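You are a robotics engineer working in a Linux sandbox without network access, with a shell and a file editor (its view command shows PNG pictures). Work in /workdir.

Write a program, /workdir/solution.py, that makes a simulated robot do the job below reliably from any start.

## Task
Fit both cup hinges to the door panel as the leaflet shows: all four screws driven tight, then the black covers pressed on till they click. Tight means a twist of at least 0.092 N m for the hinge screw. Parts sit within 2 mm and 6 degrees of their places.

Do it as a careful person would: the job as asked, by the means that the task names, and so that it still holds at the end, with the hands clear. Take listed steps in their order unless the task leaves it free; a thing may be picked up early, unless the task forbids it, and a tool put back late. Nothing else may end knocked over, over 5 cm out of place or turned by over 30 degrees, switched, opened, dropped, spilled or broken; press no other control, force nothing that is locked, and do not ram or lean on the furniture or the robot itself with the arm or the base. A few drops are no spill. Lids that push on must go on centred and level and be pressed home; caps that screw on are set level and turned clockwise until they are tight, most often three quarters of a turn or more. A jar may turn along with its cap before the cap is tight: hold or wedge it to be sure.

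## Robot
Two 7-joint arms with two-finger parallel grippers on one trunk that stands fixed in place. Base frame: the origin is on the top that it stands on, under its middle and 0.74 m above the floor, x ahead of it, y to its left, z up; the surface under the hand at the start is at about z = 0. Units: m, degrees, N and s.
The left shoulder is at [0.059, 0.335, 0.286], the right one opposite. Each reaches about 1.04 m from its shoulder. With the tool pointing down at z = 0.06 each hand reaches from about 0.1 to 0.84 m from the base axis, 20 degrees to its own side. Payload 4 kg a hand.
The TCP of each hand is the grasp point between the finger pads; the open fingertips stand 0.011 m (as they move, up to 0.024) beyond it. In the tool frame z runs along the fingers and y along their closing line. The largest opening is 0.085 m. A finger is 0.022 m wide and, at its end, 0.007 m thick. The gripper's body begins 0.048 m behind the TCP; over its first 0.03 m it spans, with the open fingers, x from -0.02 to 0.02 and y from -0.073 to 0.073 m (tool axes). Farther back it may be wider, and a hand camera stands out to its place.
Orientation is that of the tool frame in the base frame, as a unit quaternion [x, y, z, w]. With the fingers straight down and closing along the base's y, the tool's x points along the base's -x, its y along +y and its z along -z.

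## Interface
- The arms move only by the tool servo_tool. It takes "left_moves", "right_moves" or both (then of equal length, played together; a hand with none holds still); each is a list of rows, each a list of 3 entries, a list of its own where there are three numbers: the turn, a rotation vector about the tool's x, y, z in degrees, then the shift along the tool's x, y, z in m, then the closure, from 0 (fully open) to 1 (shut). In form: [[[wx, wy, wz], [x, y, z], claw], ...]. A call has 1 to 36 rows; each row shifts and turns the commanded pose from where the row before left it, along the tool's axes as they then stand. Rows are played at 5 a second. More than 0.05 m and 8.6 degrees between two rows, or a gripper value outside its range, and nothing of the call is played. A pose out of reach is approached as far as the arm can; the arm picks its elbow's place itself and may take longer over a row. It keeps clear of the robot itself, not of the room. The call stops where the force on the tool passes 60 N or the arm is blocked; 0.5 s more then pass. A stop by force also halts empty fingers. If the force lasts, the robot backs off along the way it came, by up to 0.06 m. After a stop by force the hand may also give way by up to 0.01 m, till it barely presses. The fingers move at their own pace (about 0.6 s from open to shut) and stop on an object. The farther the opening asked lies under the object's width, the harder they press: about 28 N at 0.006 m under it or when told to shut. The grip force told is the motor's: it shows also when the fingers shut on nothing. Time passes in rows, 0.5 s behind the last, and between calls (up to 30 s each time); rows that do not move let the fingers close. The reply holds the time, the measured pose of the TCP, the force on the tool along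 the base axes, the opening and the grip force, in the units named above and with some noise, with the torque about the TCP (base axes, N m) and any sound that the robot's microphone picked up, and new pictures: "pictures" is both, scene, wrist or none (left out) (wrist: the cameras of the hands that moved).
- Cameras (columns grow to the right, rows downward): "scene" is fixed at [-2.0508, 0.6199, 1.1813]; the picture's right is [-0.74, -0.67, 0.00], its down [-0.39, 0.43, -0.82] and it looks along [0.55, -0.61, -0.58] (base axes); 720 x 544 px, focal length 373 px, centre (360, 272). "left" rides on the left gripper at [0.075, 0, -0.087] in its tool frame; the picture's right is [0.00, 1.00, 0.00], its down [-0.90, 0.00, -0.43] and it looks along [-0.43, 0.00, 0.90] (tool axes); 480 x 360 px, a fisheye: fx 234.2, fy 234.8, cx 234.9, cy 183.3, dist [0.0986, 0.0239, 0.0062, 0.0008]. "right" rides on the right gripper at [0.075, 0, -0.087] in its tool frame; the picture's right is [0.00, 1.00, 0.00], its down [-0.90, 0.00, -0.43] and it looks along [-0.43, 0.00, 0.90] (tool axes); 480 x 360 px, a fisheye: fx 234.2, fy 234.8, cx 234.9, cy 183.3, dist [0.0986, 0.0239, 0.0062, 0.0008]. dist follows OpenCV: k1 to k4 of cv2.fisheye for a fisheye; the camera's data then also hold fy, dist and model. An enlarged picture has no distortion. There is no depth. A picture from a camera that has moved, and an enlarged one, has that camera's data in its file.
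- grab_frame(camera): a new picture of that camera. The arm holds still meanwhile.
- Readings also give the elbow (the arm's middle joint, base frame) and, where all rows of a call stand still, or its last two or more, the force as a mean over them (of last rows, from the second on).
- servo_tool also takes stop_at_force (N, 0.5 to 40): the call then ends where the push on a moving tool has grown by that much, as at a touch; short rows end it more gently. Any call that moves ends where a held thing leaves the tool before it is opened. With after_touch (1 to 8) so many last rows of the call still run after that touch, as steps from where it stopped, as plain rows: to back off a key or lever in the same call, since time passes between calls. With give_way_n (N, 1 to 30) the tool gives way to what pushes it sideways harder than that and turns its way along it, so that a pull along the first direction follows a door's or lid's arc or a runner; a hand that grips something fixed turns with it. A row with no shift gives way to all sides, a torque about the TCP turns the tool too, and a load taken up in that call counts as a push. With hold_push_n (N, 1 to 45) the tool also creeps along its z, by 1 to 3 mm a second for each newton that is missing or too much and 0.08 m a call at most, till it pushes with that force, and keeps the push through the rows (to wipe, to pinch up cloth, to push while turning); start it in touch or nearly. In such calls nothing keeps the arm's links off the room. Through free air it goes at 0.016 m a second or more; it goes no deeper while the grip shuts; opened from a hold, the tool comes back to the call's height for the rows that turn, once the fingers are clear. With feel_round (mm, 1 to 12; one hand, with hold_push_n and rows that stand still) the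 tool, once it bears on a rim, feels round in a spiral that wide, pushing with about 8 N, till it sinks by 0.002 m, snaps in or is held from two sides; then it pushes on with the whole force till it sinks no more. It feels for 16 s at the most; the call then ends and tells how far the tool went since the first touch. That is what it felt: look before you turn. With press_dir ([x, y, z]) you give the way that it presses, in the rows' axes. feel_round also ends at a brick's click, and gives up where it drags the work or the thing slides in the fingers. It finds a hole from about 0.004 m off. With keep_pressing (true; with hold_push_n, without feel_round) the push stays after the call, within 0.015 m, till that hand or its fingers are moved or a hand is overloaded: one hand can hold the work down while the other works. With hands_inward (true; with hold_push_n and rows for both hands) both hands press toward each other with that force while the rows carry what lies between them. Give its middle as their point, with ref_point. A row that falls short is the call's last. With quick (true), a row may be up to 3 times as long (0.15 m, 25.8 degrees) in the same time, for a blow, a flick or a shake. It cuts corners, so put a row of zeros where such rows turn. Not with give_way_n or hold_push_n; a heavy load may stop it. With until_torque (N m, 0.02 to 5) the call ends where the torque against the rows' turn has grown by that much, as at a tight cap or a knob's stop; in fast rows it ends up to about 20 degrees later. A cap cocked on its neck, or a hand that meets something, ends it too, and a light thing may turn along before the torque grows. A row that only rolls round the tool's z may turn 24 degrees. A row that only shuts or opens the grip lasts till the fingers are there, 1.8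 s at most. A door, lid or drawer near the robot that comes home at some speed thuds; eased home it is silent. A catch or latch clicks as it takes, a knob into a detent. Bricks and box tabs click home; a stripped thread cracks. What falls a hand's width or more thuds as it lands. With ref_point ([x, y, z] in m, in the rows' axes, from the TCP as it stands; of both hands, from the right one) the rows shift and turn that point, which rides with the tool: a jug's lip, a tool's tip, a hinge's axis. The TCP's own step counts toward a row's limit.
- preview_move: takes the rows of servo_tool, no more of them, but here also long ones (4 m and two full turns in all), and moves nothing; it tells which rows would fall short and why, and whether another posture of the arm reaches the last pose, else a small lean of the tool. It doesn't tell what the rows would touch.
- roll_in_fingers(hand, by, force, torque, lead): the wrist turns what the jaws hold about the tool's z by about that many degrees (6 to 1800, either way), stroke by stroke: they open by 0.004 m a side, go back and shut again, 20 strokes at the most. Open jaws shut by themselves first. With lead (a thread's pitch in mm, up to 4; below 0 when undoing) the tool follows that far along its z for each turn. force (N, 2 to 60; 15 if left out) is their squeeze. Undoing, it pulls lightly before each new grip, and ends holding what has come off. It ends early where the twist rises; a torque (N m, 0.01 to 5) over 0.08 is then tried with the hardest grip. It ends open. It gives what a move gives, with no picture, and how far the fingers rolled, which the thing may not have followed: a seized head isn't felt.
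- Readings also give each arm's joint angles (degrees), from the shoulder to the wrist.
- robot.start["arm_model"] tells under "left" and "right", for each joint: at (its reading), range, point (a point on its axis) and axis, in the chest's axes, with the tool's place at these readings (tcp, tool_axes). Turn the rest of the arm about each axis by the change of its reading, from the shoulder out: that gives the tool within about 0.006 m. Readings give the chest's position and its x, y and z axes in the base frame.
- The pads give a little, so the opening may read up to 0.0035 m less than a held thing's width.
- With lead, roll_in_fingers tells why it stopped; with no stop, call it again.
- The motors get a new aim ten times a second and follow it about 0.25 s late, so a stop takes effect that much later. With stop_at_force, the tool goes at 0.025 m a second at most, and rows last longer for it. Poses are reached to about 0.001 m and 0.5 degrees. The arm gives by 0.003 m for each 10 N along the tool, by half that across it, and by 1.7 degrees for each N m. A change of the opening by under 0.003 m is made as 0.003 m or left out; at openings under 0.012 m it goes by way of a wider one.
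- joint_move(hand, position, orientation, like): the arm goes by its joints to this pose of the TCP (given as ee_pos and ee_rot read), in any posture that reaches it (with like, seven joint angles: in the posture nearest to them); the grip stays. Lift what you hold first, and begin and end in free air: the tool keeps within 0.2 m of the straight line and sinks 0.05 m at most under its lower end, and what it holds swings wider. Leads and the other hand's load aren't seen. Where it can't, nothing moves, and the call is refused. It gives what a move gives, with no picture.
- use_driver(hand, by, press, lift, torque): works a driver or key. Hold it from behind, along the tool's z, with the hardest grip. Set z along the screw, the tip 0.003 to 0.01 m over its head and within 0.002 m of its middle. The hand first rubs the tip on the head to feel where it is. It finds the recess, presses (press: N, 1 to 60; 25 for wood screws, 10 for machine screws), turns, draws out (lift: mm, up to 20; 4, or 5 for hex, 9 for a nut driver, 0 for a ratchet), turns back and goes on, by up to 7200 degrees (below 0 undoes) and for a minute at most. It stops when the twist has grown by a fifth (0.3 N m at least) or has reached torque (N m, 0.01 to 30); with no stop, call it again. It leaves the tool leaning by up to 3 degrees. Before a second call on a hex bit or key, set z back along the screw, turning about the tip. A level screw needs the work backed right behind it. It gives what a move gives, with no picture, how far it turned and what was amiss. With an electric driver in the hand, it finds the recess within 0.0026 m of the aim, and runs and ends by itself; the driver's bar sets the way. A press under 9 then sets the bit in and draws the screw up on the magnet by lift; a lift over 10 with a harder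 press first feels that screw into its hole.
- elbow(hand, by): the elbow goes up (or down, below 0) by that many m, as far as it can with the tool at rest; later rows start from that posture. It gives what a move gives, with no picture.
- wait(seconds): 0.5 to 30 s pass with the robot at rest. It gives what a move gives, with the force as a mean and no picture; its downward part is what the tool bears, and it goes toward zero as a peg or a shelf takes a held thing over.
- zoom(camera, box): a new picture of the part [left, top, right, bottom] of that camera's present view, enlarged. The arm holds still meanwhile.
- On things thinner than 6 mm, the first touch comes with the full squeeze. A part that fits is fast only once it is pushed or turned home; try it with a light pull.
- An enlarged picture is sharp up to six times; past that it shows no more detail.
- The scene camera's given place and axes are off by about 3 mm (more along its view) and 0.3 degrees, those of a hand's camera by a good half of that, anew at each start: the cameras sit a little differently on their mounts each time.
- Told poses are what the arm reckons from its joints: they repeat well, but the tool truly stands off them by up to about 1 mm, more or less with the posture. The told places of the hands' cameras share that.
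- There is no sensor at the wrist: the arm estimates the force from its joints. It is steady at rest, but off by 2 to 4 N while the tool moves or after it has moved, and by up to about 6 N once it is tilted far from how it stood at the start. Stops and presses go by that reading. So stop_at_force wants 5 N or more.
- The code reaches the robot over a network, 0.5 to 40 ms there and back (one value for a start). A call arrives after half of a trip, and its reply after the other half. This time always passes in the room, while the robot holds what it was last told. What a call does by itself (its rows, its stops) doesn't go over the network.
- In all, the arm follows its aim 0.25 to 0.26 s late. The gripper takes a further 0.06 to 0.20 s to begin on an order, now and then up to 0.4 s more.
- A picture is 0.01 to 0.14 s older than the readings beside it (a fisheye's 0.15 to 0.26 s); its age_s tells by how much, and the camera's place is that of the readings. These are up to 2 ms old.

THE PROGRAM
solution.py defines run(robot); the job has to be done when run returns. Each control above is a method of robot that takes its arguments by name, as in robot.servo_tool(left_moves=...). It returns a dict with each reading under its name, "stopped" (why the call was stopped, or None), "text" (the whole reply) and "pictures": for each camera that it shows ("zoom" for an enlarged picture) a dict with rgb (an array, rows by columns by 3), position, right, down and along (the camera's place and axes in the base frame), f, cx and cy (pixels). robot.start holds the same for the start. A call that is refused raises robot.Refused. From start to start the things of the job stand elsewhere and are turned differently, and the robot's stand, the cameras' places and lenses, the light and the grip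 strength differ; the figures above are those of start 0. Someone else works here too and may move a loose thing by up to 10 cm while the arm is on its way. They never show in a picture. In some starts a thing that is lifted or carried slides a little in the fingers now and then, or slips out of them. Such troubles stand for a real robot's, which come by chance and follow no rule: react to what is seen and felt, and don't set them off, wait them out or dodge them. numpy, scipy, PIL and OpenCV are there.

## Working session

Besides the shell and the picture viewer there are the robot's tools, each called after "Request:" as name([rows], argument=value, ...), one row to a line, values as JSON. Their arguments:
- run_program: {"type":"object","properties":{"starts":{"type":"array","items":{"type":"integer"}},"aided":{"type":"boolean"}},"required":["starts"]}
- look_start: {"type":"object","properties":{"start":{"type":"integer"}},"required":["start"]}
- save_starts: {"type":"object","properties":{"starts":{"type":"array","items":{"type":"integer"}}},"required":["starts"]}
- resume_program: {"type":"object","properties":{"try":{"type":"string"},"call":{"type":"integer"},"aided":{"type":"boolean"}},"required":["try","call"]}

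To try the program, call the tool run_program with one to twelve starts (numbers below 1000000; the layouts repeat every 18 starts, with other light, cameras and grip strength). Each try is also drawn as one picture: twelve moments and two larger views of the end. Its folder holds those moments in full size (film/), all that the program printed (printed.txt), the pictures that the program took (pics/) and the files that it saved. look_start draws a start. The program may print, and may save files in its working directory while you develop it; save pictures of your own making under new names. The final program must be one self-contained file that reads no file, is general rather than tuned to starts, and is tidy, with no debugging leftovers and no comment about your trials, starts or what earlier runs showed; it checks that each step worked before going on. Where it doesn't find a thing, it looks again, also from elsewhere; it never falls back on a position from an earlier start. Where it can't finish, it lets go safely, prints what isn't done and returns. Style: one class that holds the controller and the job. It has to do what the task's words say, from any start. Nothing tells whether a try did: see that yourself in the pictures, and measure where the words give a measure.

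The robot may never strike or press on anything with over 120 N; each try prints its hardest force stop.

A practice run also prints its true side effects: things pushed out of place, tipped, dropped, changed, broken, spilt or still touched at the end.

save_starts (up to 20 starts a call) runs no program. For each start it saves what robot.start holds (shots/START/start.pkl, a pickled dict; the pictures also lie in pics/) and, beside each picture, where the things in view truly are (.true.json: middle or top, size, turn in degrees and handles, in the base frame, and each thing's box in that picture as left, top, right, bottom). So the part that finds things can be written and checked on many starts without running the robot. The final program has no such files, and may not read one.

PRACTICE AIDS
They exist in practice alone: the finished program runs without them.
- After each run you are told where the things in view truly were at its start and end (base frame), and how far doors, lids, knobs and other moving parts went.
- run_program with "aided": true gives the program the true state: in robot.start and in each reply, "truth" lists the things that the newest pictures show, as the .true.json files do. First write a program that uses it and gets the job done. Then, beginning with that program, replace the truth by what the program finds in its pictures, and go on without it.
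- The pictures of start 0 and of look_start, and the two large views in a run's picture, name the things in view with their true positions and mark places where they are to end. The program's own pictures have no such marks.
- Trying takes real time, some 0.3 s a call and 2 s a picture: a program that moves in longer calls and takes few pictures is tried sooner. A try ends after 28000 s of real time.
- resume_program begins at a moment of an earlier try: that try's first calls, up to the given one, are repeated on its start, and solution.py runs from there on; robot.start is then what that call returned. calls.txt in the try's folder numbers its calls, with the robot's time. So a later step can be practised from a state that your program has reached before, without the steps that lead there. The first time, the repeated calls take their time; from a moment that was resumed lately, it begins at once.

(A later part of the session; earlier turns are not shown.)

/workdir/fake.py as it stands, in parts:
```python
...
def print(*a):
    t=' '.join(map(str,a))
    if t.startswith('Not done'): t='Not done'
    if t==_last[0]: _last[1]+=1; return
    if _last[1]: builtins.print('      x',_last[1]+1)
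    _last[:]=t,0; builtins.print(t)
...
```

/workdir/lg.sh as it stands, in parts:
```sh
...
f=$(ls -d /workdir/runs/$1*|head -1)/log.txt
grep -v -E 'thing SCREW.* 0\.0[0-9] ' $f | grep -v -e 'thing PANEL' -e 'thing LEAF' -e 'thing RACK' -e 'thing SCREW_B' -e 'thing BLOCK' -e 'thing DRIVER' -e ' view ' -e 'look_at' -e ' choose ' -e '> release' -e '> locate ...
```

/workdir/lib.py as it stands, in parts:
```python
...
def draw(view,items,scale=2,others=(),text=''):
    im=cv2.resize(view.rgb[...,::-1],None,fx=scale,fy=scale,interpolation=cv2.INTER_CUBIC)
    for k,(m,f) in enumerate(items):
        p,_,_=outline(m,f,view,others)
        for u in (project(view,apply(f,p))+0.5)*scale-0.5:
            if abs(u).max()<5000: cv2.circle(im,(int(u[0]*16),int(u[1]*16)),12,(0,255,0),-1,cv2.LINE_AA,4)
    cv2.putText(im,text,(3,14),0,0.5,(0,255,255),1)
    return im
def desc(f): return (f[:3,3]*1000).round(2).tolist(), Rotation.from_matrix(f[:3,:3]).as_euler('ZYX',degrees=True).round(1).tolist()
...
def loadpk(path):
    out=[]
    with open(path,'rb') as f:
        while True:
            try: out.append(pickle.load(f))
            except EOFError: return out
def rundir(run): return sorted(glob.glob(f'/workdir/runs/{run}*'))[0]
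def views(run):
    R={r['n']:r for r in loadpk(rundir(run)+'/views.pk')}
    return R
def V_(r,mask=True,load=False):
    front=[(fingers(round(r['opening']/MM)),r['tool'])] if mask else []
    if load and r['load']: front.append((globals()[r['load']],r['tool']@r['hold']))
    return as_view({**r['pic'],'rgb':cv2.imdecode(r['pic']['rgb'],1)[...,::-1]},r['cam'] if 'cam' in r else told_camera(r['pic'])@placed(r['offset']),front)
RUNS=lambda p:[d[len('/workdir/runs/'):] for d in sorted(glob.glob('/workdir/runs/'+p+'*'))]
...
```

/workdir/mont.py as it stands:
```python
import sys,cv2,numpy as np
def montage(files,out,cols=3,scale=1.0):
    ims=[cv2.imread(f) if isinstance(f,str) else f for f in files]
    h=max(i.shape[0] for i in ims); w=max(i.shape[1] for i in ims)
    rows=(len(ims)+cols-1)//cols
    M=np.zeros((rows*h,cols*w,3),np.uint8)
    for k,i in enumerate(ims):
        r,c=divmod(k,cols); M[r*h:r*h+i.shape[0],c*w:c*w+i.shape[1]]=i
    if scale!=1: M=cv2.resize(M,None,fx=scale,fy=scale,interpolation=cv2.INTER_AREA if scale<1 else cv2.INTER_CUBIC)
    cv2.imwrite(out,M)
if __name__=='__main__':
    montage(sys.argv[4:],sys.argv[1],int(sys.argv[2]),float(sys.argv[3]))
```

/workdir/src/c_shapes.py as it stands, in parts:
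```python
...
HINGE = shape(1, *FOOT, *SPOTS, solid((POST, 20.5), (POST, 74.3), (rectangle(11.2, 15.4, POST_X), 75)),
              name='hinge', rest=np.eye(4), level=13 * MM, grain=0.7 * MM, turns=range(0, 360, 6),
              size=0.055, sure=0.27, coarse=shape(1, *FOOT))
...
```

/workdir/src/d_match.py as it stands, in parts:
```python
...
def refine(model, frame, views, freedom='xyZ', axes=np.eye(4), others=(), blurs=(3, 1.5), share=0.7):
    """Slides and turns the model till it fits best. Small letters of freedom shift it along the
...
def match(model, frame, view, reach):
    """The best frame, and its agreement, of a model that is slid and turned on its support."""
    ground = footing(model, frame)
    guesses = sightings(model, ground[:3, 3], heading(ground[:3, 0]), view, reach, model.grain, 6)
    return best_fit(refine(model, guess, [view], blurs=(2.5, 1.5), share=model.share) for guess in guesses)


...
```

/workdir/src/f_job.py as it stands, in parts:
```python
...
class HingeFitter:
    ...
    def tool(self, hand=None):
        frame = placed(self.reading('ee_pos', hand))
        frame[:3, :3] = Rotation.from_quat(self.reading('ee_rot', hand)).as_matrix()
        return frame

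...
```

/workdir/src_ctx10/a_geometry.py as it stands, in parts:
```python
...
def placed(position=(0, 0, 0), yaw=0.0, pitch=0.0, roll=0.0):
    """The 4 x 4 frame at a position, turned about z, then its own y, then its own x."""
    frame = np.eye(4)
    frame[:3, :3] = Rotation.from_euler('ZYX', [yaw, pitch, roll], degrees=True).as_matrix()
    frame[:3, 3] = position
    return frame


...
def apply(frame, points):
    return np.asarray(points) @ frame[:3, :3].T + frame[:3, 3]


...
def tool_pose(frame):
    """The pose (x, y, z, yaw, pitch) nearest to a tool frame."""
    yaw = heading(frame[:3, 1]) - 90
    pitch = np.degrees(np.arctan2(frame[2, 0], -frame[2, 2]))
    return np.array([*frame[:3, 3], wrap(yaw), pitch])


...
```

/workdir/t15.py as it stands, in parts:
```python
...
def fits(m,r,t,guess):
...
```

```bash
cd /workdir && f() { sed -n "$2" runs/$1/log.txt | grep -v "> locate\|> fetch\|> bring\|best_guess joined\|> release\|choose\|thing SCREW\|thing [PLRBD]\|look_at\|elbow\|glitter" | sed -e "s/('screw'[^)]*)//g; s/('cover'[^)]*)//g; s/('block'[^)]*)//; s/('screwdriver'[^)]*)//; s/stopped in row.*turned None//; s/\(, \)\+/, /g; s/ from (.*//; s/  */ /g" | cut -c1-190; }; f 043_start137 '70,84p;120,135p;162,190p'; echo; n=$(grep -n TROUBLE runs/043_start136/log.txt | head -1 | cut -d: -f1); f 043_start136 "$((n-22)),$((n+22))p"; echo;  n=$(grep -n TROUBLE runs/043_start138/log.txt | head -1 | cut -d: -f1); f 043_start138 "$((n-22)),$((n+22))p"
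```

```text
 67.6 c58 > fit_hinge r the right hinge
 98.5 c59 >>> take r 
 105.2 c63 at r (468.6 -221.2 116.9|-99 0) J [33, 30, 26, 108, -18, 46, 84]
 105.2 c64 view 32 [('panel', 348, 57, 9, -83.0, 0), ('hinge', 287, -184, 38, -146.0, 0), ('hinge', 467, -230, 38, -9.0, 0), ]
 105.2 c64 fit v32 match_askew HINGE (466.6 -230.8 0.0|80.9 0.0 0.0) 0.56
 110.8 c66 * servo_tool stop: (469.5 -220.6 70.0|-99 -0) F [-0.1, 1.0, 0.2] T [-0.24, 0.14, -0.12] open 0.0377
 111.9 c67 feel True (468.2 -221.1 70.4|-99 -0) F [0.0, 1.1, 0.2] load None
 113.6 c68 !! TROUBLE in take : the fingers did not get hold of the hinge
 113.6 c68 > fit_hinge r the right hinge
 167.6 c97 fit v37 refine HINGE (434.5 -18.2 6.4|7.2 3.0 -0.0) 0.51
 167.6 c97 fit v37 refine HINGE (434.5 -18.2 6.4|7.2 3.0 0.0) 0.51
 167.6 c97 fit v37 refine HINGE (434.5 -18.2 6.4|7.2 3.0 0.0) 0.51
 167.6 c97 > fit_hinge l the left hinge
 167.6 c97 >>> take l 
 174.4 c102 at l (468.5 -221.6 116.5|-99 -0) J [56, 63, 10, 36, -9, 81, -131]
 175.7 c104 view 38 [('panel', 348, 57, 9, -83.0, 0), ('hinge', 437, -18, 44, -83.0, 3), ('hinge', 467, -230, 38, -9.0, 0), ]
 175.7 c104 fit v38 match_askew HINGE (466.5 -230.1 0.0|80.9 0.0 0.0) 0.56
 182.1 c106 feel False (468.0 -220.1 53.8|-99 -0) F [2.0, 2.5, 0.3] load None
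 184.7 c108 shut to 0.0166 (468.3 -219.8 50.9|-99 0)
 187.1 c109 * servo_tool stop: (468.1 -219.7 115.6|-99 0) F [2.3, 2.5, -0.5] T [-0.41, 0.28, 0.04] open 0.0
 188.2 c110 !! TROUBLE in take : the hinge slipped out of the fingers
 188.2 c110 > fit_hinge l the left hinge
 208.3 c123 thing HINGE (464.5 -232.5 0.0|81.4 0.0 0.0) 0.59 
 208.3 c123 >>> take r 
 238.8 c127 at r (466.2 -222.7 116.9|-99 -0) J [27, 29, 17, 108, -12, 45, 78]
 238.8 c128 view 45 [('panel', 348, 57, 9, -83.0, 0), ('hinge', 437, -18, 44, -83.0, 3), ('hinge', 465, -231, 38, -9.0, 0), ]
 238.8 c128 fit v45 match_askew HINGE (464.6 -231.7 0.0|81.4 0.0 0.0) 0.54
 244.2 c130 * servo_tool stop: (466.5 -220.4 70.6|-99 -0) F [0.8, 1.4, 0.5] T [-0.38, 0.25, -0.26] open 0.0385
 245.3 c131 feel True (466.4 -221.2 70.4|-99 -0) F [0.9, 1.6, 1.8] load None
 247.1 c132 !! TROUBLE in take : the fingers did not get hold of the hinge
 247.1 c132 > fit_hinge r the left hinge
 247.1 c132 >>> take r 
 251.4 c136 at r (467.2 -218.4 115.9|-99 -20) J [43, 38, 25, 98, 2, 57, 59]
 251.4 c137 view 46 [('panel', 348, 57, 9, -83.0, 0), ('hinge', 437, -18, 44, -83.0, 3), ('hinge', 465, -231, 38, -9.0, 0), ]
 251.4 c137 fit v46 match_askew HINGE (464.5 -232.2 0.0|81.4 0.0 0.0) 0.54
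 257.8 c139 feel False (466.7 -218.5 53.1|-99 -20) F [0.6, 1.0, 0.5] load None
 260.4 c141 shut to 0.0166 (466.4 -219.4 51.2|-99 -20)
 263.1 c142 hold True (5.4 0.0 52.4|0.0 20.0 180.0) off (0.5 -0.0 0.3|-0.0 0.0 -0.0) open 0.0166 grip 38.7
 269.5 c146 at r (434.0 92.5 117.9|-173 -20) J [54, 59, 31, 54, -34, 92, -20]
 269.5 c147 view 47 [('panel', 348, 57, 9, -83.0, 0), ('hinge', 437, -18, 44, -83.0, 3), ('hinge', 422, 91, 105, -83.0, 0), ]
 269.5 c147 fit v47 best_guess HINGE (421.6 90.7 66.4|7.1 0.2 -0.3) 0.53 from 

 170.2 c102 hold True (9.8 0.0 51.8|180.0 0.0 180.0) off (0.2 0.0 0.2|0.0 0.0 0.0) open 0.0169 grip 37.1
 178.1 c106 at r (469.7 96.6 118.9|6 -0) J [20, 64, -67, 68, 58, 81, 106]
 178.1 c107 view 38 [('panel', 386, 63, 9, -84.0, 0), ('hinge', 474, -13, 44, -84.0, 3), ('hinge', 459, 95, 98, -84.0, 5), ]
 178.1 c107 fit v38 best_guess HINGE (463.1 95.8 60.8|6.2 -5.4 -0.0) 0.55 from 
 178.1 c107 fit v38 refine HINGE (463.0 95.8 61.0|6.2 -5.5 -0.0) 0.55
 178.1 c107 fit v38 refine HINGE (463.0 95.8 60.9|6.2 -5.4 -0.0) 0.55
 178.1 c107 fit v38 refine HINGE (463.1 95.8 60.8|6.2 -5.4 -0.0) 0.55
 178.1 c107 fit v38 refine HINGE (463.0 95.8 60.9|6.2 -5.5 -0.0) 0.55
 178.1 c107 hold True (7.0 -0.1 57.9|-180.0 5.2 -180.0) off (3.0 -0.1 -5.9|-0.0 -5.2 0.0) open 0.0169 grip 36.9
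 178.1 c108 view 39 [('panel', 386, 63, 9, -84.0, 0), ('hinge', 474, -13, 44, -84.0, 3), ('hinge', 459, 95, 98, -84.0, 5), ]
 178.1 c109 view 40 [('panel', 386, 63, 9, -84.0, 0), ('hinge', 474, -13, 44, -84.0, 3), ('hinge', 459, 95, 98, -84.0, 5), ]
 178.1 c109 fit v40 refine joined (385.5 63.1 0.2|6.1 0.0 0.0) 0.65
 178.1 c109 fit v40 refine joined (385.9 62.9 0.1|6.4 0.0 0.0) 0.62
 184.1 c111 feel False (465.2 158.1 78.7|7 5) F [0.9, 0.0, 2.4] load (452.9 156.7 21.7|6.5 0.2 0.1)
 185.2 c112 hover True (465.6 157.6 78.5|7 5) F [0.4, -0.7, 2.9] load (453.3 156.2 21.5|6.5 0.2 0.1)
 186.6 c113 * servo_tool stop: (464.9 157.3 78.0|6 5) F [1.1, 1.2, 1.1] T [0.0, 0.13, 0.1] open 0.0169
 187.7 c114 feel True (465.2 157.3 78.0|6 5) F [-0.8, 0.9, 1.1] load (452.9 155.8 21.0|6.3 0.2 -0.0)
 190.0 c115 !! TROUBLE in insert : the hinge did not go in
 190.0 c115 > fit_hinge r the left hinge
 191.6 c117 at r (472.5 98.2 123.3|6 5) J [21, 66, -67, 60, 53, 86, 112]
 191.6 c118 view 41 [('panel', 386, 63, 9, -84.0, 0), ('hinge', 474, -13, 44, -84.0, 3), ('hinge', 460, 96, 99, -83.0, 3), ]
 191.6 c118 fit v41 best_guess HINGE (462.6 96.7 61.7|6.4 -3.2 -0.2) 0.51 from 
 191.6 c118 fit v41 refine HINGE (462.6 96.7 61.5|6.5 -3.1 -0.2) 0.51
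 191.6 c118 fit v41 refine HINGE (462.5 96.7 61.7|6.4 -3.2 -0.2) 0.51
 191.6 c118 fit v41 refine HINGE (462.6 96.7 61.7|6.4 -3.2 -0.2) 0.51
 191.6 c118 fit v41 refine HINGE (462.6 96.7 61.7|6.4 -3.2 -0.2) 0.51
 191.6 c118 hold True (4.5 -0.2 62.2|180.0 8.4 180.0) off (5.5 -0.2 -10.2|0.0 -8.4 -0.0) open 0.0169 grip 37.5
 191.6 c119 view 42 [('panel', 386, 63, 9, -84.0, 0), ('hinge', 474, -13, 44, -84.0, 3), ('hinge', 460, 97, 99, -83.0, 3), ]
 191.6 c120 view 43 [('panel', 386, 63, 9, -84.0, 0), ('hinge', 474, -13, 44, -84.0, 3), ('hinge', 460, 97, 99, -83.0, 3), ]
 191.6 c120 fit v43 refine joined (386.0 62.9 0.8|6.3 0.0 0.0) 0.63
 191.6 c120 fit v43 refine joined (386.1 63.1 0.3|6.3 0.0 0.0) 0.61
 197.7 c122 feel False (466.8 157.9 83.2|7 8) F [0.6, -0.5, 1.2] load (453.7 156.3 22.2|6.5 -0.2 0.1)
 201.0 c125 hover True (468.1 158.1 82.6|6 9) F [1.0, -0.9, 1.1] load (454.4 156.2 21.8|6.0 0.4 -0.2)
 203.9 c126 feel False (468.2 158.2 67.6|6 9) F [1.4, -1.5, 5.8] load (454.2 156.5 6.8|6.0 0.6 0.0)

 120.5 c71 at r (426.9 -80.2 118.9|179 -0) J [32, 31, -2, 103, 1, 46, -36]
 120.5 c72 view 33 [('panel', 344, 69, 9, -91.0, 0), ('hinge', 417, -80, 104, -91.0, 1), ('hinge', 316, -223, 38, 77.0, 0), ]
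 120.5 c72 fit v33 best_guess HINGE (409.0 -79.5 67.7|-1.0 14.4 0.5) 0.28 from 
 120.5 c72 fit v33 refine HINGE (407.1 -79.0 70.8|-1.0 18.3 0.5) 0.12
 120.5 c72 fit v33 refine HINGE (405.1 -78.8 60.2|-1.0 12.0 0.5) 0.25
 120.5 c72 fit v33 refine HINGE (405.3 -79.4 59.9|-1.0 10.0 0.5) 0.26
 120.5 c72 fit v33 refine HINGE (412.1 -79.4 66.7|-1.1 10.3 0.5) 0.23
 120.5 c72 hold True (-17.8 0.0 51.3|0.0 -14.3 180.0) off (-7.8 -0.0 0.7|-0.0 14.3 -0.0) open 0.0168 grip 41.8
 123.0 c74 at r (425.7 41.2 120.9|178 14) J [57, 35, 8, 98, 11, 40, -61]
 123.0 c75 view 34 [('panel', 344, 69, 9, -91.0, 0), ('hinge', 420, 41, 104, -92.0, 15), ('hinge', 316, -223, 38, 77.0, 0), ]
 123.0 c76 view 35 [('panel', 344, 69, 9, -91.0, 0), ('hinge', 420, 41, 104, -92.0, 15), ('hinge', 316, -223, 38, 77.0, 0), ]
 123.0 c76 fit v35 refine joined (344.5 69.4 1.0|-1.6 0.0 0.0) 0.65
 123.0 c76 fit v35 refine joined (344.1 69.0 0.4|-1.5 0.0 0.0) 0.57
 128.6 c78 feel False (424.3 -19.0 75.0|178 14) F [-0.1, -0.9, -0.6] load (419.5 -19.3 20.9|-1.7 0.1 -0.4)
 129.7 c79 hover True (424.2 -18.3 75.8|179 14) F [0.0, -0.9, -0.5] load (419.6 -18.1 21.7|-1.1 -0.1 0.1)
 131.3 c80 * servo_tool stop: (424.1 -18.3 71.4|179 14) F [-0.1, -1.2, 1.4] T [0.31, 0.03, 0.03] open 0.0168
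 132.4 c81 feel True (424.2 -18.3 71.5|179 14) F [-0.2, -1.2, 1.1] load (419.6 -18.2 17.4|-1.2 -0.1 0.0)
 134.7 c82 !! TROUBLE in insert : the hinge did not go in
 134.7 c82 > fit_hinge r the right hinge
 136.3 c84 at r (422.2 -77.9 121.1|178 14) J [47, 26, 8, 115, 12, 29, -52]
 136.3 c85 view 36 [('panel', 344, 69, 9, -91.0, 0), ('hinge', 416, -78, 104, -92.0, 15), ('hinge', 316, -223, 38, 77.0, 0), ]
 136.3 c85 fit v36 best_guess HINGE (425.8 -77.6 68.5|-1.8 -14.8 0.5) 0.40 from 
 136.3 c85 fit v36 refine HINGE (425.8 -77.6 68.6|-1.8 -14.8 0.5) 0.40
 136.3 c85 fit v36 refine HINGE (425.9 -77.5 69.2|-1.8 -14.5 0.5) 0.39
 136.3 c85 fit v36 refine HINGE (425.8 -77.6 68.5|-1.8 -14.8 0.5) 0.40
 136.3 c85 fit v36 refine HINGE (426.1 -77.6 68.7|-1.8 -15.7 0.5) 0.31
 136.3 c85 hold True (-9.5 -0.0 51.8|0.0 0.5 180.0) off (0.5 0.0 0.2|-0.0 -0.5 -0.0) open 0.0168 grip 41.4
 139.0 c87 at r (431.0 41.4 118.0|178 -1) J [44, 40, -1, 85, 1, 56, -47]
 139.0 c88 view 37 [('panel', 344, 69, 9, -91.0, 0), ('hinge', 421, 41, 103, -92.0, 0), ('hinge', 316, -223, 38, 77.0, 0), ]
 139.0 c89 view 38 [('panel', 344, 69, 9, -91.0, 0), ('hinge', 421, 41, 103, -92.0, 0), ('hinge', 316, -223, 38, 77.0, 0), ]
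 139.0 c89 fit v38 refine joined (344.4 68.6 1.0|-1.5 0.0 0.0) 0.66
 139.0 c89 fit v38 refine joined (344.2 68.5 0.4|-1.5 0.0 0.0) 0.54
```

```bash
cd /workdir && cat src/d_match.py | sed -n 1,291p; grep "thing RACK" runs/043_start137/log.txt | head -1; grep -n "^RACK" -A4 src/c_shapes.py
```

```text
# ---------------------------------------------------------------- matching models to pictures

def edge_field(rgb, blur):
    """Per pixel, the doubled direction of the colour gradient as a vector that is about 1 long
    on the crest of any clear edge, whatever its contrast."""
    light = np.log(rgb.astype(np.float32) + 25)
    soft = cv2.GaussianBlur(light, (0, 0), blur) - 0.7 * cv2.GaussianBlur(light, (0, 0), 2 * blur)
    across, along = cv2.Sobel(soft, -1, 1, 0), cv2.Sobel(soft, -1, 0, 1)
    field = np.dstack([(across ** 2 - along ** 2).sum(2), (2 * across * along).sum(2)])
    strength = np.sqrt(np.hypot(field[..., 0], field[..., 1]))
    reach = 2 * int(np.ceil(1.5 * blur)) + 1
    crest = cv2.dilate(strength, np.ones((reach, reach), np.uint8))
    floor = 1.5 * np.median(strength) + 0.12 / blur
    return field / (crest ** 2 + np.float32(floor ** 2))[..., None]


def edges_of(view, blur):
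    if blur not in view.fields:
        view.fields[blur] = edge_field(view.rgb, blur) * (1 - view.blind[..., None])
    return view.fields[blur]


def hidden(points, eye, bodies):
    """Which points lie behind one of the convex bodies, seen from the eye."""
    behind = np.zeros(len(points), bool)
    for faces in bodies:
        outside = points @ faces[:, :3].T + faces[:, 3] + 0.05 * MM
        slope = (eye - points) @ faces[:, :3].T
        crossing = -outside / np.where(np.abs(slope) < 1e-9, 1e-9, slope)
        enter, leave = np.where(slope < 0, crossing, 0).max(1), np.where(slope >= 0, crossing, 1).min(1)
        behind |= np.minimum(leave, 1) > np.maximum(enter, 0)
    return behind


def outline(model, frame, view, others=()):
    """The model's edge points that a view can show; others are (model, frame) in the way."""
    eye = apply(inverse(frame), view.frame[:3, 3])
    first, second = [((eye - model.points) * normal).sum(1) > 0 for normal in model.normals]
    index = np.flatnonzero((first != second) | (first & model.sharp))
    index = index[~hidden(model.points[index], eye, model.bodies)]
    for other, place in others:
        into = inverse(place) @ frame
        index = index[~hidden(apply(into, model.points[index]), apply(into, eye), other.bodies)]
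    return model.points[index], model.steps[index], model.weights[index]


def doubled(steps, weights):
    """What edge_field holds on edges that run along the steps, times their length and weight."""
    x, y = steps[..., 0], steps[..., 1]
    return np.stack([y * y - x * x, -2 * x * y], -1) * (weights / (np.hypot(x, y) + 1e-9))[..., None]


def sample(image, pixels):
    pixels = pixels.astype(np.float32)
    return cv2.remap(image, pixels[..., 0], pixels[..., 1], cv2.INTER_LINEAR)


def in_picture(view, pixels):
    inside = ((pixels > 2) & (pixels < np.array(view.rgb.shape[1::-1]) - 3)).all(-1)
    column, row = np.moveaxis(np.where(inside[..., None], pixels, 0).astype(int), -1, 0)
    return inside & (view.blind[row, column] == 0)


def agreement(model, frame, views, blur, others=(), share=0.7):
    """A function that tells, from 0 to 1, how well the model fits the views near this frame.
    It counts against the fit if less than the given share of the model is in the pictures."""
    seen, total, whole = [], 0.0, 0.0
    for view in views:
        points, steps, weights = outline(model, frame, view, others)
        pixels = project(view, apply(frame, points))
        wanted = doubled(project(view, apply(frame, points + steps)) - pixels, weights)
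        shown, lengths = in_picture(view, pixels), np.linalg.norm(wanted, axis=1)
        total, whole = total + lengths[shown].sum(), whole + lengths.sum()
        if shown.any():
            seen.append((view, points[shown], wanted[shown]))

    def score(at):
        return sum((sample(edges_of(view, blur), project(view, apply(at, points))[None])[0] * wanted).sum()
                   for view, points, wanted in seen) / max(total, share * whole, 1e-9)
    return score


def refine(model, frame, views, freedom='xyZ', axes=np.eye(4), others=(), blurs=(3, 1.5), share=0.7):
    """Slides and turns the model till it fits best. Small letters of freedom shift it along the
    given axes, capitals turn it about them. Gives the frame and the agreement."""
    radius = np.linalg.norm(model.points - model.middle, axis=1).max()
    pixel = np.linalg.norm(apply(frame, model.middle) - views[0].frame[:3, 3]) / views[0].focus[0]
    twists = np.eye(6)[['xyzXYZ'.index(letter) for letter in freedom]].reshape(-1, 2, 3)
    twists = twists @ axes[:3, :3].T * [[pixel], [1.5 * pixel / radius]]

    def moved(amounts):
        shift, turn = np.tensordot(amounts, twists, 1)
        step = np.eye(4)
        step[:3, :3] = cv2.Rodrigues(turn)[0]
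        step[:3, 3] = shift + pivot - step[:3, :3] @ pivot
        return step @ frame

    for blur in blurs:
        score, pivot = agreement(model, frame, views, blur, others, share), apply(frame, model.middle)
        simplex = np.vstack([np.zeros(len(twists)), np.eye(len(twists)) * blur])
        best = optimize.minimize(lambda amounts: -score(moved(amounts)), simplex[0], method='Nelder-Mead',
                                 options=dict(initial_simplex=simplex, xatol=0.1 * blur, fatol=1e-3))
        frame = moved(best.x)
    return frame, -best.fun


def flatten(view, plane, reach, step):
    """The view as a square map of the plane round its origin, and where it has no picture."""
    count = int(reach / step)
    x, y = np.meshgrid(*[np.arange(-count, count + 1) * step] * 2)
    pixels = project(view, apply(plane, np.dstack([x, y, 0 * x])))
    shrink = np.linalg.norm(pixels[count, count + 1] - pixels[count, count])
    rgb = cv2.GaussianBlur(view.rgb, (0, 0), 0.4 * shrink) if shrink > 1.5 else view.rgb
    return sample(rgb, pixels), ~in_picture(view, pixels)


def scan(model, frames, view, plane, reach, step, count):
    """Slides the model, in each of the frames, over the plane by up to reach.
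    Gives the best few frames."""
    into = inverse(plane)
    eye = apply(into, view.frame[:3, 3])

    def cast(points):
        return (eye + (points - eye) * (eye[2] / (eye[2] - points[:, 2:])))[:, :2] / step

    stencils = []
    for frame in frames:
        points, steps, weights = outline(model, frame, view)
        spots = cast(apply(into @ frame, points))
        stencils.append((spots, doubled(cast(apply(into @ frame, points + steps)) - spots, weights)))
    size = int(max(np.abs(spots).max(initial=0) for spots, _ in stencils)) + 2
    rgb, blank = flatten(view, plane, reach + size * step, step)
    field = edge_field(rgb, 1.2)
    field[ndimage.binary_dilation(blank, iterations=4)] = 0
    scores = []
    for spots, wanted in stencils:
        stencil = np.zeros((2 * size + 1, 2 * size + 1, 2), np.float32)
        column, row = (np.rint(spots).astype(int) + size).T
        np.add.at(stencil, (row, column), wanted / (np.linalg.norm(wanted, axis=1).sum() + 1e-9))
        scores.append(cv2.matchTemplate(field, stencil, cv2.TM_CCORR))
    scores = np.array(scores)
    crests = np.argwhere(scores == ndimage.maximum_filter(scores, (5, 9, 9), mode=('wrap', 'nearest', 'nearest')))
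    crests = crests[np.argsort(-scores[tuple(crests.T)])[:count]]
    half = scores.shape[1] // 2
    return [shifted(frames[k], plane[:3, :2] @ [column - half, row - half] * step) for k, row, column in crests]


def best_fit(fits):
    return max(fits, key=lambda fit: fit[1], default=(None, 0.0))


def best_guess(model, guesses, views, freedom, blurs=(3, 1.5), **options):
    """Refines the model from those few of the guessed frames in which it fits best."""
    ranked = []
    for _, group in groupby(guesses, lambda guess: guess[:3, :3].tobytes()):
        frames = list(group)
        score = agreement(model, frames[len(frames) // 2], views, blurs[0], options.get('others', ()), 0)
        ranked += [(score(frame), frame) for frame in frames]
    ranked.sort(key=lambda pair: -pair[0])
    return best_fit(refine(model, frame, views, freedom, blurs=blurs, **options) for _, frame in ranked[:5])


def bottom(model, frame):
    return apply(frame, model.points)[:, 2].min()


def on_end(frame):
    return abs(frame[2, 2]) > 0.99


def footing(model, frame):
    """The frame on its support under a thing at rest."""
    return frame @ inverse(model.rest)


def sightings(model, point, yaw, view, reach, step, count):
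    """Frames in which the model, at rest near a point of its support, might be what the view shows."""
    frames = [placed(point, yaw + turn) @ model.rest for turn in model.turns]
    return scan(getattr(model, 'coarse', model), frames, view, placed(point + UP * model.level), reach, step, count)


def match(model, frame, view, reach):
    """The best frame, and its agreement, of a model that is slid and turned on its support."""
    ground = footing(model, frame)
    guesses = sightings(model, ground[:3, 3], heading(ground[:3, 0]), view, reach, model.grain, 6)
    return best_fit(refine(model, guess, [view], blurs=(2.5, 1.5), share=model.share) for guess in guesses)


def all_round(model, frame, score, view):
    """A fit whose agreement is cut down if one half of the model finds little support."""
    halves = [Item(**{**vars(model), 'weights': model.weights * (side * offsets > 0)})
              for offsets in (model.points - model.middle).T[:2] for side in (-1, 1)]
    return frame, min(score, *[2 * agreement(half, frame, [view], 1.5, share=0)(frame) for half in halves])


def match_askew(model, frame, view):
    """Like match, but the thing may turn out to lie tilted or higher, on something else."""
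    flat, score = all_round(model, *match(model, frame, view, 0.017), view)
    pivot, sight = placed(model.middle), view.frame[:3, 3] - apply(flat, model.middle)
    starts = [(rise, np.eye(4)) for rise in (-0.012, 0, 0.012)]
    starts += [(rise, placed(pitch=pitch, roll=roll)) for rise in (-0.008, 0.008) for pitch, roll in circle(50, corners=4)
               if score < 1.3 * model.sure]
    fits = [refine(model, shifted(flat @ pivot @ tilt @ inverse(pivot), sight * rise / sight[2]), [view], 'xyzXYZ',
                   blurs=(5, 3, 1.5)) for rise, tilt in starts]
    askew, better = best_fit(all_round(model, *fit, view) for fit in fits if -0.012 < bottom(model, fit[0]) < 0.032)
    if better <= max(1.2 * score, 0) or alike(flat, askew, 5 * MM, 8):
        return flat, max(score, better)
    return shifted(askew, sight * max(-bottom(model, askew), 0) / sight[2]), better


def same_place(model, frame, other, place):
    """Whether two sightings are too near each other to be of two things."""
    return np.linalg.norm((apply(place, other.middle) - apply(frame, model.middle))[:2]) < 0.44 * model.size


def joined(parts, middle, reach):
    """One model of the edges that several (model, frame) have within reach of a middle."""
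    points, steps, first, second, sharp, weights = [np.concatenate(column) for column in zip(*[
        (apply(frame, model.points), *[vectors @ frame[:3, :3].T for vectors in (model.steps, *model.normals)],
         model.sharp, model.weights) for model, frame in parts])]
    near = np.linalg.norm((points - middle) * [1, 1, 2], axis=1) < reach
    return Item(points=points[near], steps=steps[near], normals=(first[near], second[near]), sharp=sharp[near],
                weights=weights[near], middle=middle,
                bodies=[faces @ inverse(frame) for model, frame in parts for faces in model.bodies])


def grid(reach, step):
    """Shifts by up to reach, which is given for x, y and z."""
    return np.array(list(product(*[np.arange(-int(limit / step), limit / step + 0.1) * step for limit in reach])))


def sweep(model, frames, views, reach):
    """Slides a wire model over the table in all views at once. Gives its best frame and agreement."""
    shifts, fits = grid(reach, 4 * MM), []
    for frame in frames:
        points, found, total = shifts[:, None] + apply(frame, model.points), 0.0, 0.0
        for view in views:
            pixels = project(view, points)
            steps = project(view, points + model.steps @ frame[:3, :3].T) - pixels
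            shown = in_picture(view, pixels)
            found = found + (sample(edges_of(view, 1.5), pixels) * unit(doubled(steps, shown))).sum((1, 2))
            total = total + shown.sum(1)
        scores = found / (total + 0.2 * total.max() + 1)
        fits.append((shifted(frame, shifts[scores.argmax()]), scores.max()))
    return best_fit(fits)


def orange_handle(frame, views, reach):
    """The frame near a given one in which the driver's handle covers most orange, and how much."""
    shifts = grid((reach, reach, 0), 4 * MM)
    inside = np.vstack([at_height(rectangle(38, 38), z) for z in range(118, 220, 20)])
    points, found, total = shifts[:, None] + apply(frame, inside), 0.0, 0.0
    for view in views:
        red, green, blue = view.rgb.astype(np.float32).transpose(2, 0, 1) + 10
        orange = ((red > 1.6 * green) & (red > 2.4 * blue) & (red > 90)).astype(np.float32)
        pixels = project(view, points)
        found = found + sample(cv2.blur(orange, (5, 5)), pixels).sum(1)
        total = total + in_picture(view, pixels).sum(1)
    scores = found / (total + len(inside))
    return shifted(frame, shifts[scores.argmax()]), scores.max()


def glitter(view, frame):
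    """How much more detail there is inside a screw than in the rest of the picture."""
    soft = cv2.GaussianBlur(np.log(view.rgb.astype(np.float32).mean(2) + 25), (0, 0), 1)
    detail = np.hypot(cv2.Sobel(soft, -1, 1, 0), cv2.Sobel(soft, -1, 0, 1))
    inside = np.vstack([at_height(circle(2, corners=4), z) for z in np.arange(-13, 1, 0.25)])
    return np.median(sample(detail, project(view, apply(frame, inside))[None])) - np.median(detail)


def leaning_screw(model, mouth, view):
    """The frame and agreement of a screw that leans with its tip in the mouth of a hole.
    Seen end on, it can't be told from the hole itself."""
    frame, _ = match(model, placed(mouth - UP * model.sunk) @ model.rest, view, 4 * MM)
    frame, score = refine(SCREW, frame, [view], 'xyXY', share=1)
    side_on = unit(view.frame[:3, 3] - frame[:3, 3]) @ frame[:3, 2] < 0.88
    return frame, score * side_on * (glitter(view, frame) > 0.1)


def specks(view, centre, reach, step=0.5 * MM):
    """Places of a screw's size that have detail in all directions, as (point, strength)."""
    rgb, blank = flatten(view, placed(centre), reach, step)
    light = np.log(cv2.GaussianBlur(rgb, (0, 0), 0.7) + np.float32(25)).mean(2)
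    detail = np.sqrt(np.maximum(cv2.cornerMinEigenVal(light, 5), 0))
    detail = cv2.morphologyEx(detail, cv2.MORPH_OPEN, cv2.getStructuringElement(cv2.MORPH_ELLIPSE, (7, 7)))
    strength = 4 * cv2.GaussianBlur(detail, (0, 0), 5)
    crests = (strength == ndimage.maximum_filter(strength, 25)) & (strength > 0.07)
    crests &= ~ndimage.maximum_filter(blank, int(20 * MM / step), mode='constant', cval=True)
    return [(centre + np.append(crest[::-1] - len(blank) // 2, 0) * step, strength[tuple(crest)])
            for crest in np.argwhere(crests)]
161:RACK = shape(8, sheet(193, (90, 13), (84, 155)),
162-             *[line(rectangle(5, length, 54 - 36 * k), 52) for k, length in enumerate((188, 188, 117, 117, 117))],
163-             boxes=[(-110, 110, -63, 63, 0, 53), (12, 60, -98, 98, 0, 53), (80, 95, -101, 101, 0, 157)])
164-HAND_TOOLS = room((-190, 30, 58, 102, 0, 33))
165-WALL = room((0, 500, -2000, 2000, 0, 1500))
```

```bash
cd /workdir && cat > t11a.py <<'E'
from lib import *
for run in RUNS('041')+RUNS('043'):
    R=views(run); r=R[max(R)]; f=[f for m,f,s in r['things'] if m=='RACK'][0]
    t=[t for q in list(R.values())[:40] for t in q['truth'] if t['name'].startswith('plywood')][0]
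    print(run,(apply(f,(0.087,0,0))[:2]*1000-np.array(t['centre'][:2])*1000).round(1),t['size'],end=' | ')
E
python t11a.py; echo; cat > t11b.py <<'E'
from lib import *
R=views('043_start138'); r=R[33]; v=V_(r); tool=r['tool']; f=tool@r['hold']; axes=placed(yaw=tool_pose(tool)[3])
o=dict(views=[v],freedom='xyzY',blurs=(5,3,1.5),axes=axes,share=0)
g,s=refine(HINGE,f,**o); print(desc(g),s)
F=[x for x in loadpk(rundir('043_start138')+'/fits.pk') if x['n']==33]
cv2.imwrite('pics/m1.png',np.hstack([draw(v,[],1),draw(v,[(HINGE,g)],1),draw(v,[(HINGE,F[0]['frame'])],1)]))
E
python t11b.py
```

```text
041_start124 [-2.7  2.7] [0.193, 0.143, 0.005] | 041_start125 [-2.5  0.2] [0.193, 0.143, 0.005] | 041_start126 [1.2 0.7] [0.193, 0.143, 0.005] | 041_start127 [-0.6 -3.7] [0.193, 0.143, 0.005] | 041_start128 [-1.5 -0.9] [0.193, 0.143, 0.005] | 041_start129 [1.6 6. ] [0.193, 0.143, 0.005] | 041_start130 [3.3 1. ] [0.193, 0.143, 0.005] | 041_start131 [-1.5  0.7] [0.193, 0.143, 0.005] | 041_start132 [0.3 4.2] [0.193, 0.143, 0.005] | 041_start133 [-0.8 -0.3] [0.193, 0.143, 0.005] | 041_start134 [ 1.3 -0.1] [0.193, 0.143, 0.005] | 041_start135 [0.  0.1] [0.193, 0.143, 0.005] | 043_start136 [ 1.7 -1.5] [0.193, 0.143, 0.005] | 043_start137 [0.3 0.6] [0.193, 0.143, 0.005] | 043_start138 [-3.1 -0.5] [0.193, 0.143, 0.005] | 043_start139 [ 2.6 -0.9] [0.193, 0.143, 0.005] | 043_start140 [-0.8  4.3] [0.193, 0.143, 0.005] | 043_start141 [2.2 1.7] [0.193, 0.143, 0.005] | 043_start142 [-0.3 -0.5] [0.193, 0.143, 0.005] | 043_start143 [0.2 1.2] [0.193, 0.143, 0.005] | 043_start144 [1.8 2. ] [0.193, 0.143, 0.005] | 043_start145 [-0.1 -1.3] [0.193, 0.143, 0.005] | 043_start146 [-3.8 -0.6] [0.193, 0.143, 0.005] | 043_start147 [-2.4  0.6] [0.193, 0.143, 0.005] | 
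([417.37, -79.6, 66.85], [-1.1, -0.7, 0.5]) 0.3687160468587596
```

View /workdir/pics/m1.png

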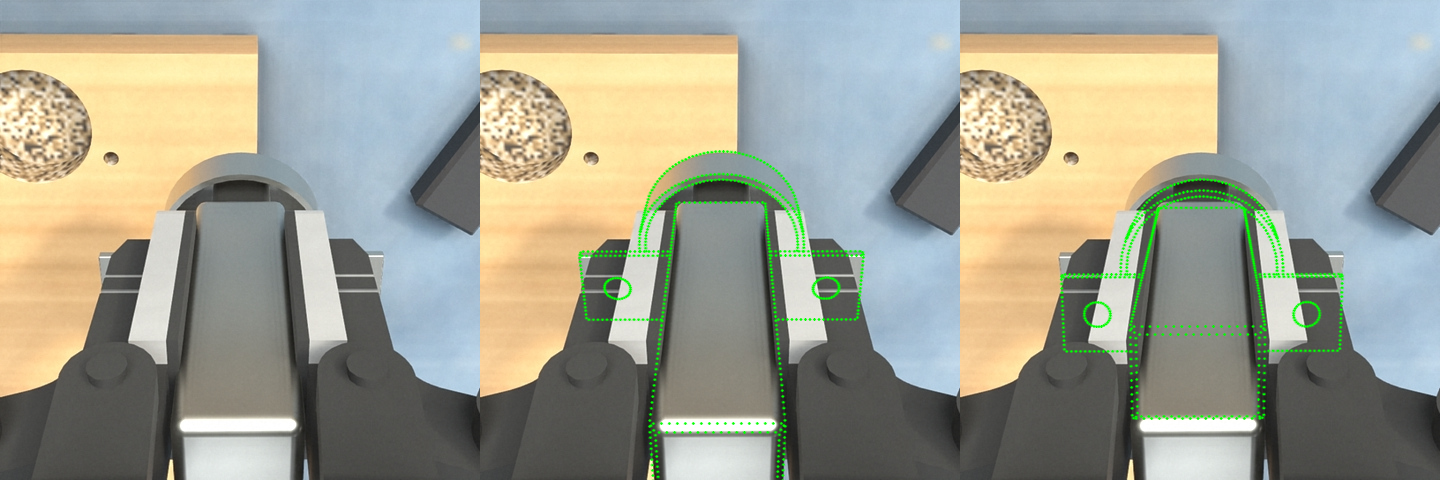

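```bash
cd /workdir && python - <<'E'
from lib import *
R=views('043_start137'); last=None
for n,r in R.items():
    for t in r['truth']:
        if t['name'].startswith('plywood') and t['centre']!=last: last=t['centre']; print(n,r['call'],r['ctx'],t['centre'],t.get('tilt'))
E
grep -n "^#\|^ *6[89] \|^ *6[67] " runs/043_start137/calls.txt | head; sed -n '66,72p' runs/043_start137/calls.txt | cut -c1-200; ls runs/043_start137/film | head -20
```

```text
3 13 ['calibrate'] [0.472, -0.37, 0.084] 93
33 78 ['fit_hinge', 'fetch', 'take', 'locate'] [0.469, -0.37, 0.083] 95
66:66 110.8 s servo_tool
67:67 111.9 s wait
68:68 113.6 s servo_tool
69:69 114.4 s preview_move
66 110.8 s servo_tool
67 111.9 s wait
68 113.6 s servo_tool
69 114.4 s preview_move
70 116.5 s servo_tool
71 121.7 s servo_tool
72 123.5 s elbow
00_0s.png
01_32s.png
02_105s.png
03_142s.png
04_200s.png
05_276s.png
06_388s.png
07_479s.png
08_663s.png
09_829s.png
10_1091s.png
11_1191s.png
```

```bash
cd /workdir && python - <<'E'
import cv2,numpy as np
a=cv2.imread('runs/043_start137/film/02_105s.png'); print(a.shape); cv2.imwrite('pics/m1.png',a)
E
```

```text
(400, 640, 3)
```

View /workdir/pics/m1.png

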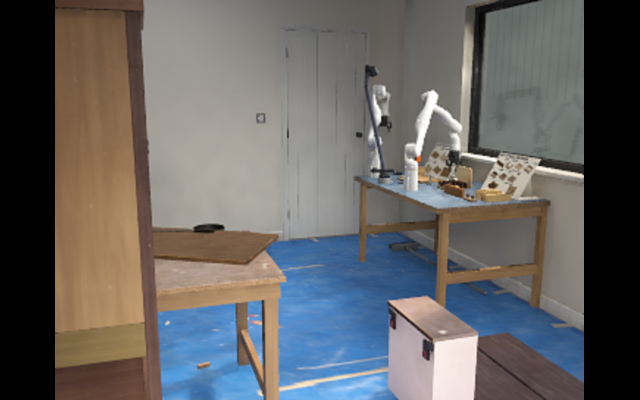

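```bash
cd /workdir && for f in runs/0{33,35,37,41,43}*/log.txt; do grep -B1 "TROUBLE in take : the fingers" $f | grep "feel True" | sed "s|^|$(echo $f | cut -d/ -f2) |" | cut -c1-110; grep "a move was stopped" $f | sed "s|^|$(echo $f | cut -d/ -f2) |" | cut -c1-140; done; python - <<'E'
from lib import *
for run in RUNS('033')+RUNS('035')+RUNS('037')+RUNS('041')+RUNS('043'):
    R=views(run); last={}
    for n,r in R.items():
        for t in r['truth']:
            k=t['name']
            if k.startswith(('plywood','door hinges','divider rack','screw block','cross screwdriver')):
                c=np.array(t['centre'])
                if k in last and np.abs(c-last[k]).max()>0.0015: print(run,n,r['call'],k,((c-last[k])*1000).round())
                last[k]=c
E
```

```text
037_start115 1105.2 c677     feel True (44.1 -95.8 28.4|7 65) F [3.7, 0.2, 2.7] load None
041_start133  504.2 c346     feel True (48.1 -97.0 33.4|7 68) F [-0.1, 2.3, 1.6] load None
043_start137  111.9 c67      feel True (468.2 -221.1 70.4|-99 -0) F [0.0, 1.1, 0.2] load None
043_start137  245.3 c131     feel True (466.4 -221.2 70.4|-99 -0) F [0.9, 1.6, 1.8] load None
033_start76 66 285 door hinges leaflet [ 5. -1.  0.]
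033_start78 47 135 door hinges leaflet [2. 1. 0.]
033_start79 40 139 door hinges leaflet [7. 5. 0.]
035_start104 2137 3654 door hinges leaflet [ 5. -4.  0.]
035_start90 74 327 door hinges leaflet [2. 0. 0.]
035_start97 80 387 door hinges leaflet [7. 0. 0.]
035_start98 46 158 door hinges leaflet [10.  0.  0.]
037_start108 69 323 door hinges leaflet [4. 0. 0.]
037_start115 48 177 door hinges leaflet [9. 4. 0.]
037_start122 55 163 door hinges leaflet [2. 0. 0.]
037_start122 111 503 door hinges leaflet [ 6. -1.  0.]
041_start130 64 285 door hinges leaflet [6. 0. 0.]
041_start133 52 162 door hinges leaflet [ 7. -1.  0.]
043_start137 33 78 plywood drawer bottom [-3.  0. -1.]
043_start140 53 183 door hinges leaflet [11.  0.  0.]
043_start144 46 166 door hinges leaflet [3. 0. 0.]
```

```bash
cd /workdir && grep -n "^LEAFLET" -A4 src/c_shapes.py; python - <<'E'
from lib import *
import re
for run in RUNS('033')+RUNS('035')+RUNS('037')+RUNS('041')+RUNS('043'):
    R=views(run); last=None; L=open(rundir(run)+'/log.txt').read().split('\n')
    for n,r in R.items():
        for t in r['truth']:
            if t['name'].startswith('door hinges'):
                c=np.array(t['centre'])
                if last is not None and np.abs(c-last[0]).max()>0.0035 and n<500:
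                    f=[f for m,f,s in r['things'] if m=='LEAFLET'][0]
                    print(run,last[1],r['call'],'true',last[0]*1000,last[2],'err',(apply(f,(0,0,0))[:2]*1000+[96.5,0]-last[0][:2]*1000).round(),desc(f)[1],((c-last[0])*1000).round())
                    for l in L:
                        m=re.match(r'\s*\S+ c(\d+)\s+(at . \(.*)',l)
                        if m and last[1]<=int(m.group(1))<=r['call']: print('      ',m.group(1),m.group(2))
                last=(c,r['call'],t.get('yaw'),t['size'],t.get('tilt'))
print(last)
E
```

```text
160:LEAFLET = shape(12, sheet(420, (0, 0), (0, 327)), boxes=[(-2, 200, -213, 213, 0, 329)])
161-RACK = shape(8, sheet(193, (90, 13), (84, 155)),
162-             *[line(rectangle(5, length, 54 - 36 * k), 52) for k, length in enumerate((188, 188, 117, 117, 117))],
163-             boxes=[(-110, 110, -63, 63, 0, 53), (12, 60, -98, 98, 0, 53), (80, 95, -101, 101, 0, 157)])
164-HAND_TOOLS = room((-190, 30, 58, 102, 0, 33))
033_start76 274 285 true [581. 108. 133.] -88.0 err [ 4. -4.] [4.0, 36.2, 0.0] [ 5. -1.  0.]
       284 at r (394.8 210.8 74.6|2 -17) J [54, 54, -22, 71, 41, 56, 92]
033_start79 106 139 true [529.  65. 133.] -90.0 err [ 3. -2.] [0.0, 36.2, 0.0] [7. 5. 0.]
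       109 at l (161.7 -228.4 46.0|30 29) J [47, 56, -30, 87, -7, 39, 91]
       114 at l (271.4 627.9 350.6|-125 0) J [-19, 8, 42, 92, -5, 82, 7]
       120 at r (112.6 -251.2 57.3|-99 -35) J [55, 40, -24, 140, 25, 43, -22]
       130 at r (196.6 74.3 75.6|-180 -35) J [43, 49, -16, 92, -19, 63, -43]
       138 at r (223.6 53.1 75.4|-30 17) J [20, 48, -54, 110, 32, 40, 63]
035_start97 343 387 true [529.  65. 133.] -90.0 err [3. 0.] [0.0, 36.2, 0.0] [7. 0. 0.]
       345 at l (162.9 -228.4 47.7|30 29) J [57, 52, -13, 87, -29, 43, 107]
       350 at l (268.7 629.1 351.5|-125 0) J [0, 12, 69, 92, -11, 84, 14]
       356 at l (113.4 -254.8 55.2|-115 -20) J [72, 45, -11, 95, -9, 25, -136]
       375 at l (193.8 74.1 74.1|165 -20) J [19, 41, -44, 119, 18, 46, -59]
       386 at l (232.7 72.8 76.3|-0 17) J [14, 39, -43, 119, 18, 43, 113]
035_start98 147 158 true [579. 115. 133.] -90.0 err [ 3. -1.] [0.0, 36.2, 0.0] [10.  0.  0.]
       157 at r (350.7 -15.1 75.2|-0 -17) J [48, 32, -13, 118, 48, 29, 80]
037_start108 313 323 true [556. 133. 133.] -92.0 err [4. 1.] [0.0, 36.2, 0.0] [4. 0. 0.]
       322 at r (359.1 146.9 74.3|-0 -17) J [47, 49, -33, 89, 53, 54, 76]
037_start115 139 177 true [529.  65. 133.] -90.0 err [ 4. -1.] [0.0, 36.2, 0.0] [9. 4. 0.]
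       141 at l (162.2 -227.2 47.9|30 29) J [45, 57, -36, 87, 0, 39, 84]
       148 at l (270.3 628.3 350.0|-125 -0) J [0, 12, 68, 92, -11, 84, 14]
       154 at l (112.6 -256.6 57.5|-115 -20) J [72, 45, -11, 94, -10, 25, -136]
       165 at l (190.7 74.2 77.6|165 -20) J [19, 41, -45, 119, 19, 47, -60]
       176 at l (231.1 76.0 76.3|0 17) J [12, 40, -47, 120, 22, 43, 109]
037_start122 493 503 true [602. 122. 133.] -89.0 err [0. 2.] [0.0, 36.2, 0.0] [ 6. -1.  0.]
       502 at r (411.2 150.3 73.9|3 -17) J [50, 48, -20, 84, 41, 48, 93]
041_start130 267 285 true [581. 108. 133.] -88.0 err [ 4. -3.] [4.0, 36.2, 0.0] [6. 0. 0.]
       284 at r (395.1 210.7 74.4|2 -17) J [62, 52, -7, 72, 28, 51, 99]
041_start133 106 162 true [529.  65. 133.] -90.0 err [ 4. -1.] [0.0, 36.2, 0.0] [ 7. -1.  0.]
       108 at l (31.3 -123.5 54.7|-30 17) J [60, 53, -42, 93, 22, 54, 104]
       115 at l (-11.8 -101.1 57.8|-14 20) J [76, 42, -15, 103, -14, 42, 117]
       120 at l (51.0 -103.2 310.7|0 8) J [77, 18, -11, 85, -5, 78, 93]
       129 at l (147.6 -205.6 74.6|60 29) J [58, 41, -15, 108, -43, 18, 91]
       133 at l (268.7 630.7 350.7|-125 0) J [3, 14, 75, 92, -14, 84, 18]
       139 at l (112.7 -257.1 58.9|-107 -20) J [75, 44, -8, 96, -8, 22, -146]
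       150 at l (192.3 75.6 74.3|180 -20) J [15, 39, -45, 123, 16, 40, -68]
       161 at l (230.8 73.3 73.9|-0 17) J [11, 42, -48, 119, 23, 44, 107]
043_start140 168 183 true [600. 122. 133.] -89.0 err [1. 2.] [0.0, 36.2, 0.0] [11.  0.  0.]
       182 at l (419.3 -60.6 74.5|3 -17) J [37, 44, -30, 98, 53, 46, 79]
(array([0.629, 0.065, 0.133]), 643, -90.0, [0.42, 0.193, 0.265], 0)
```

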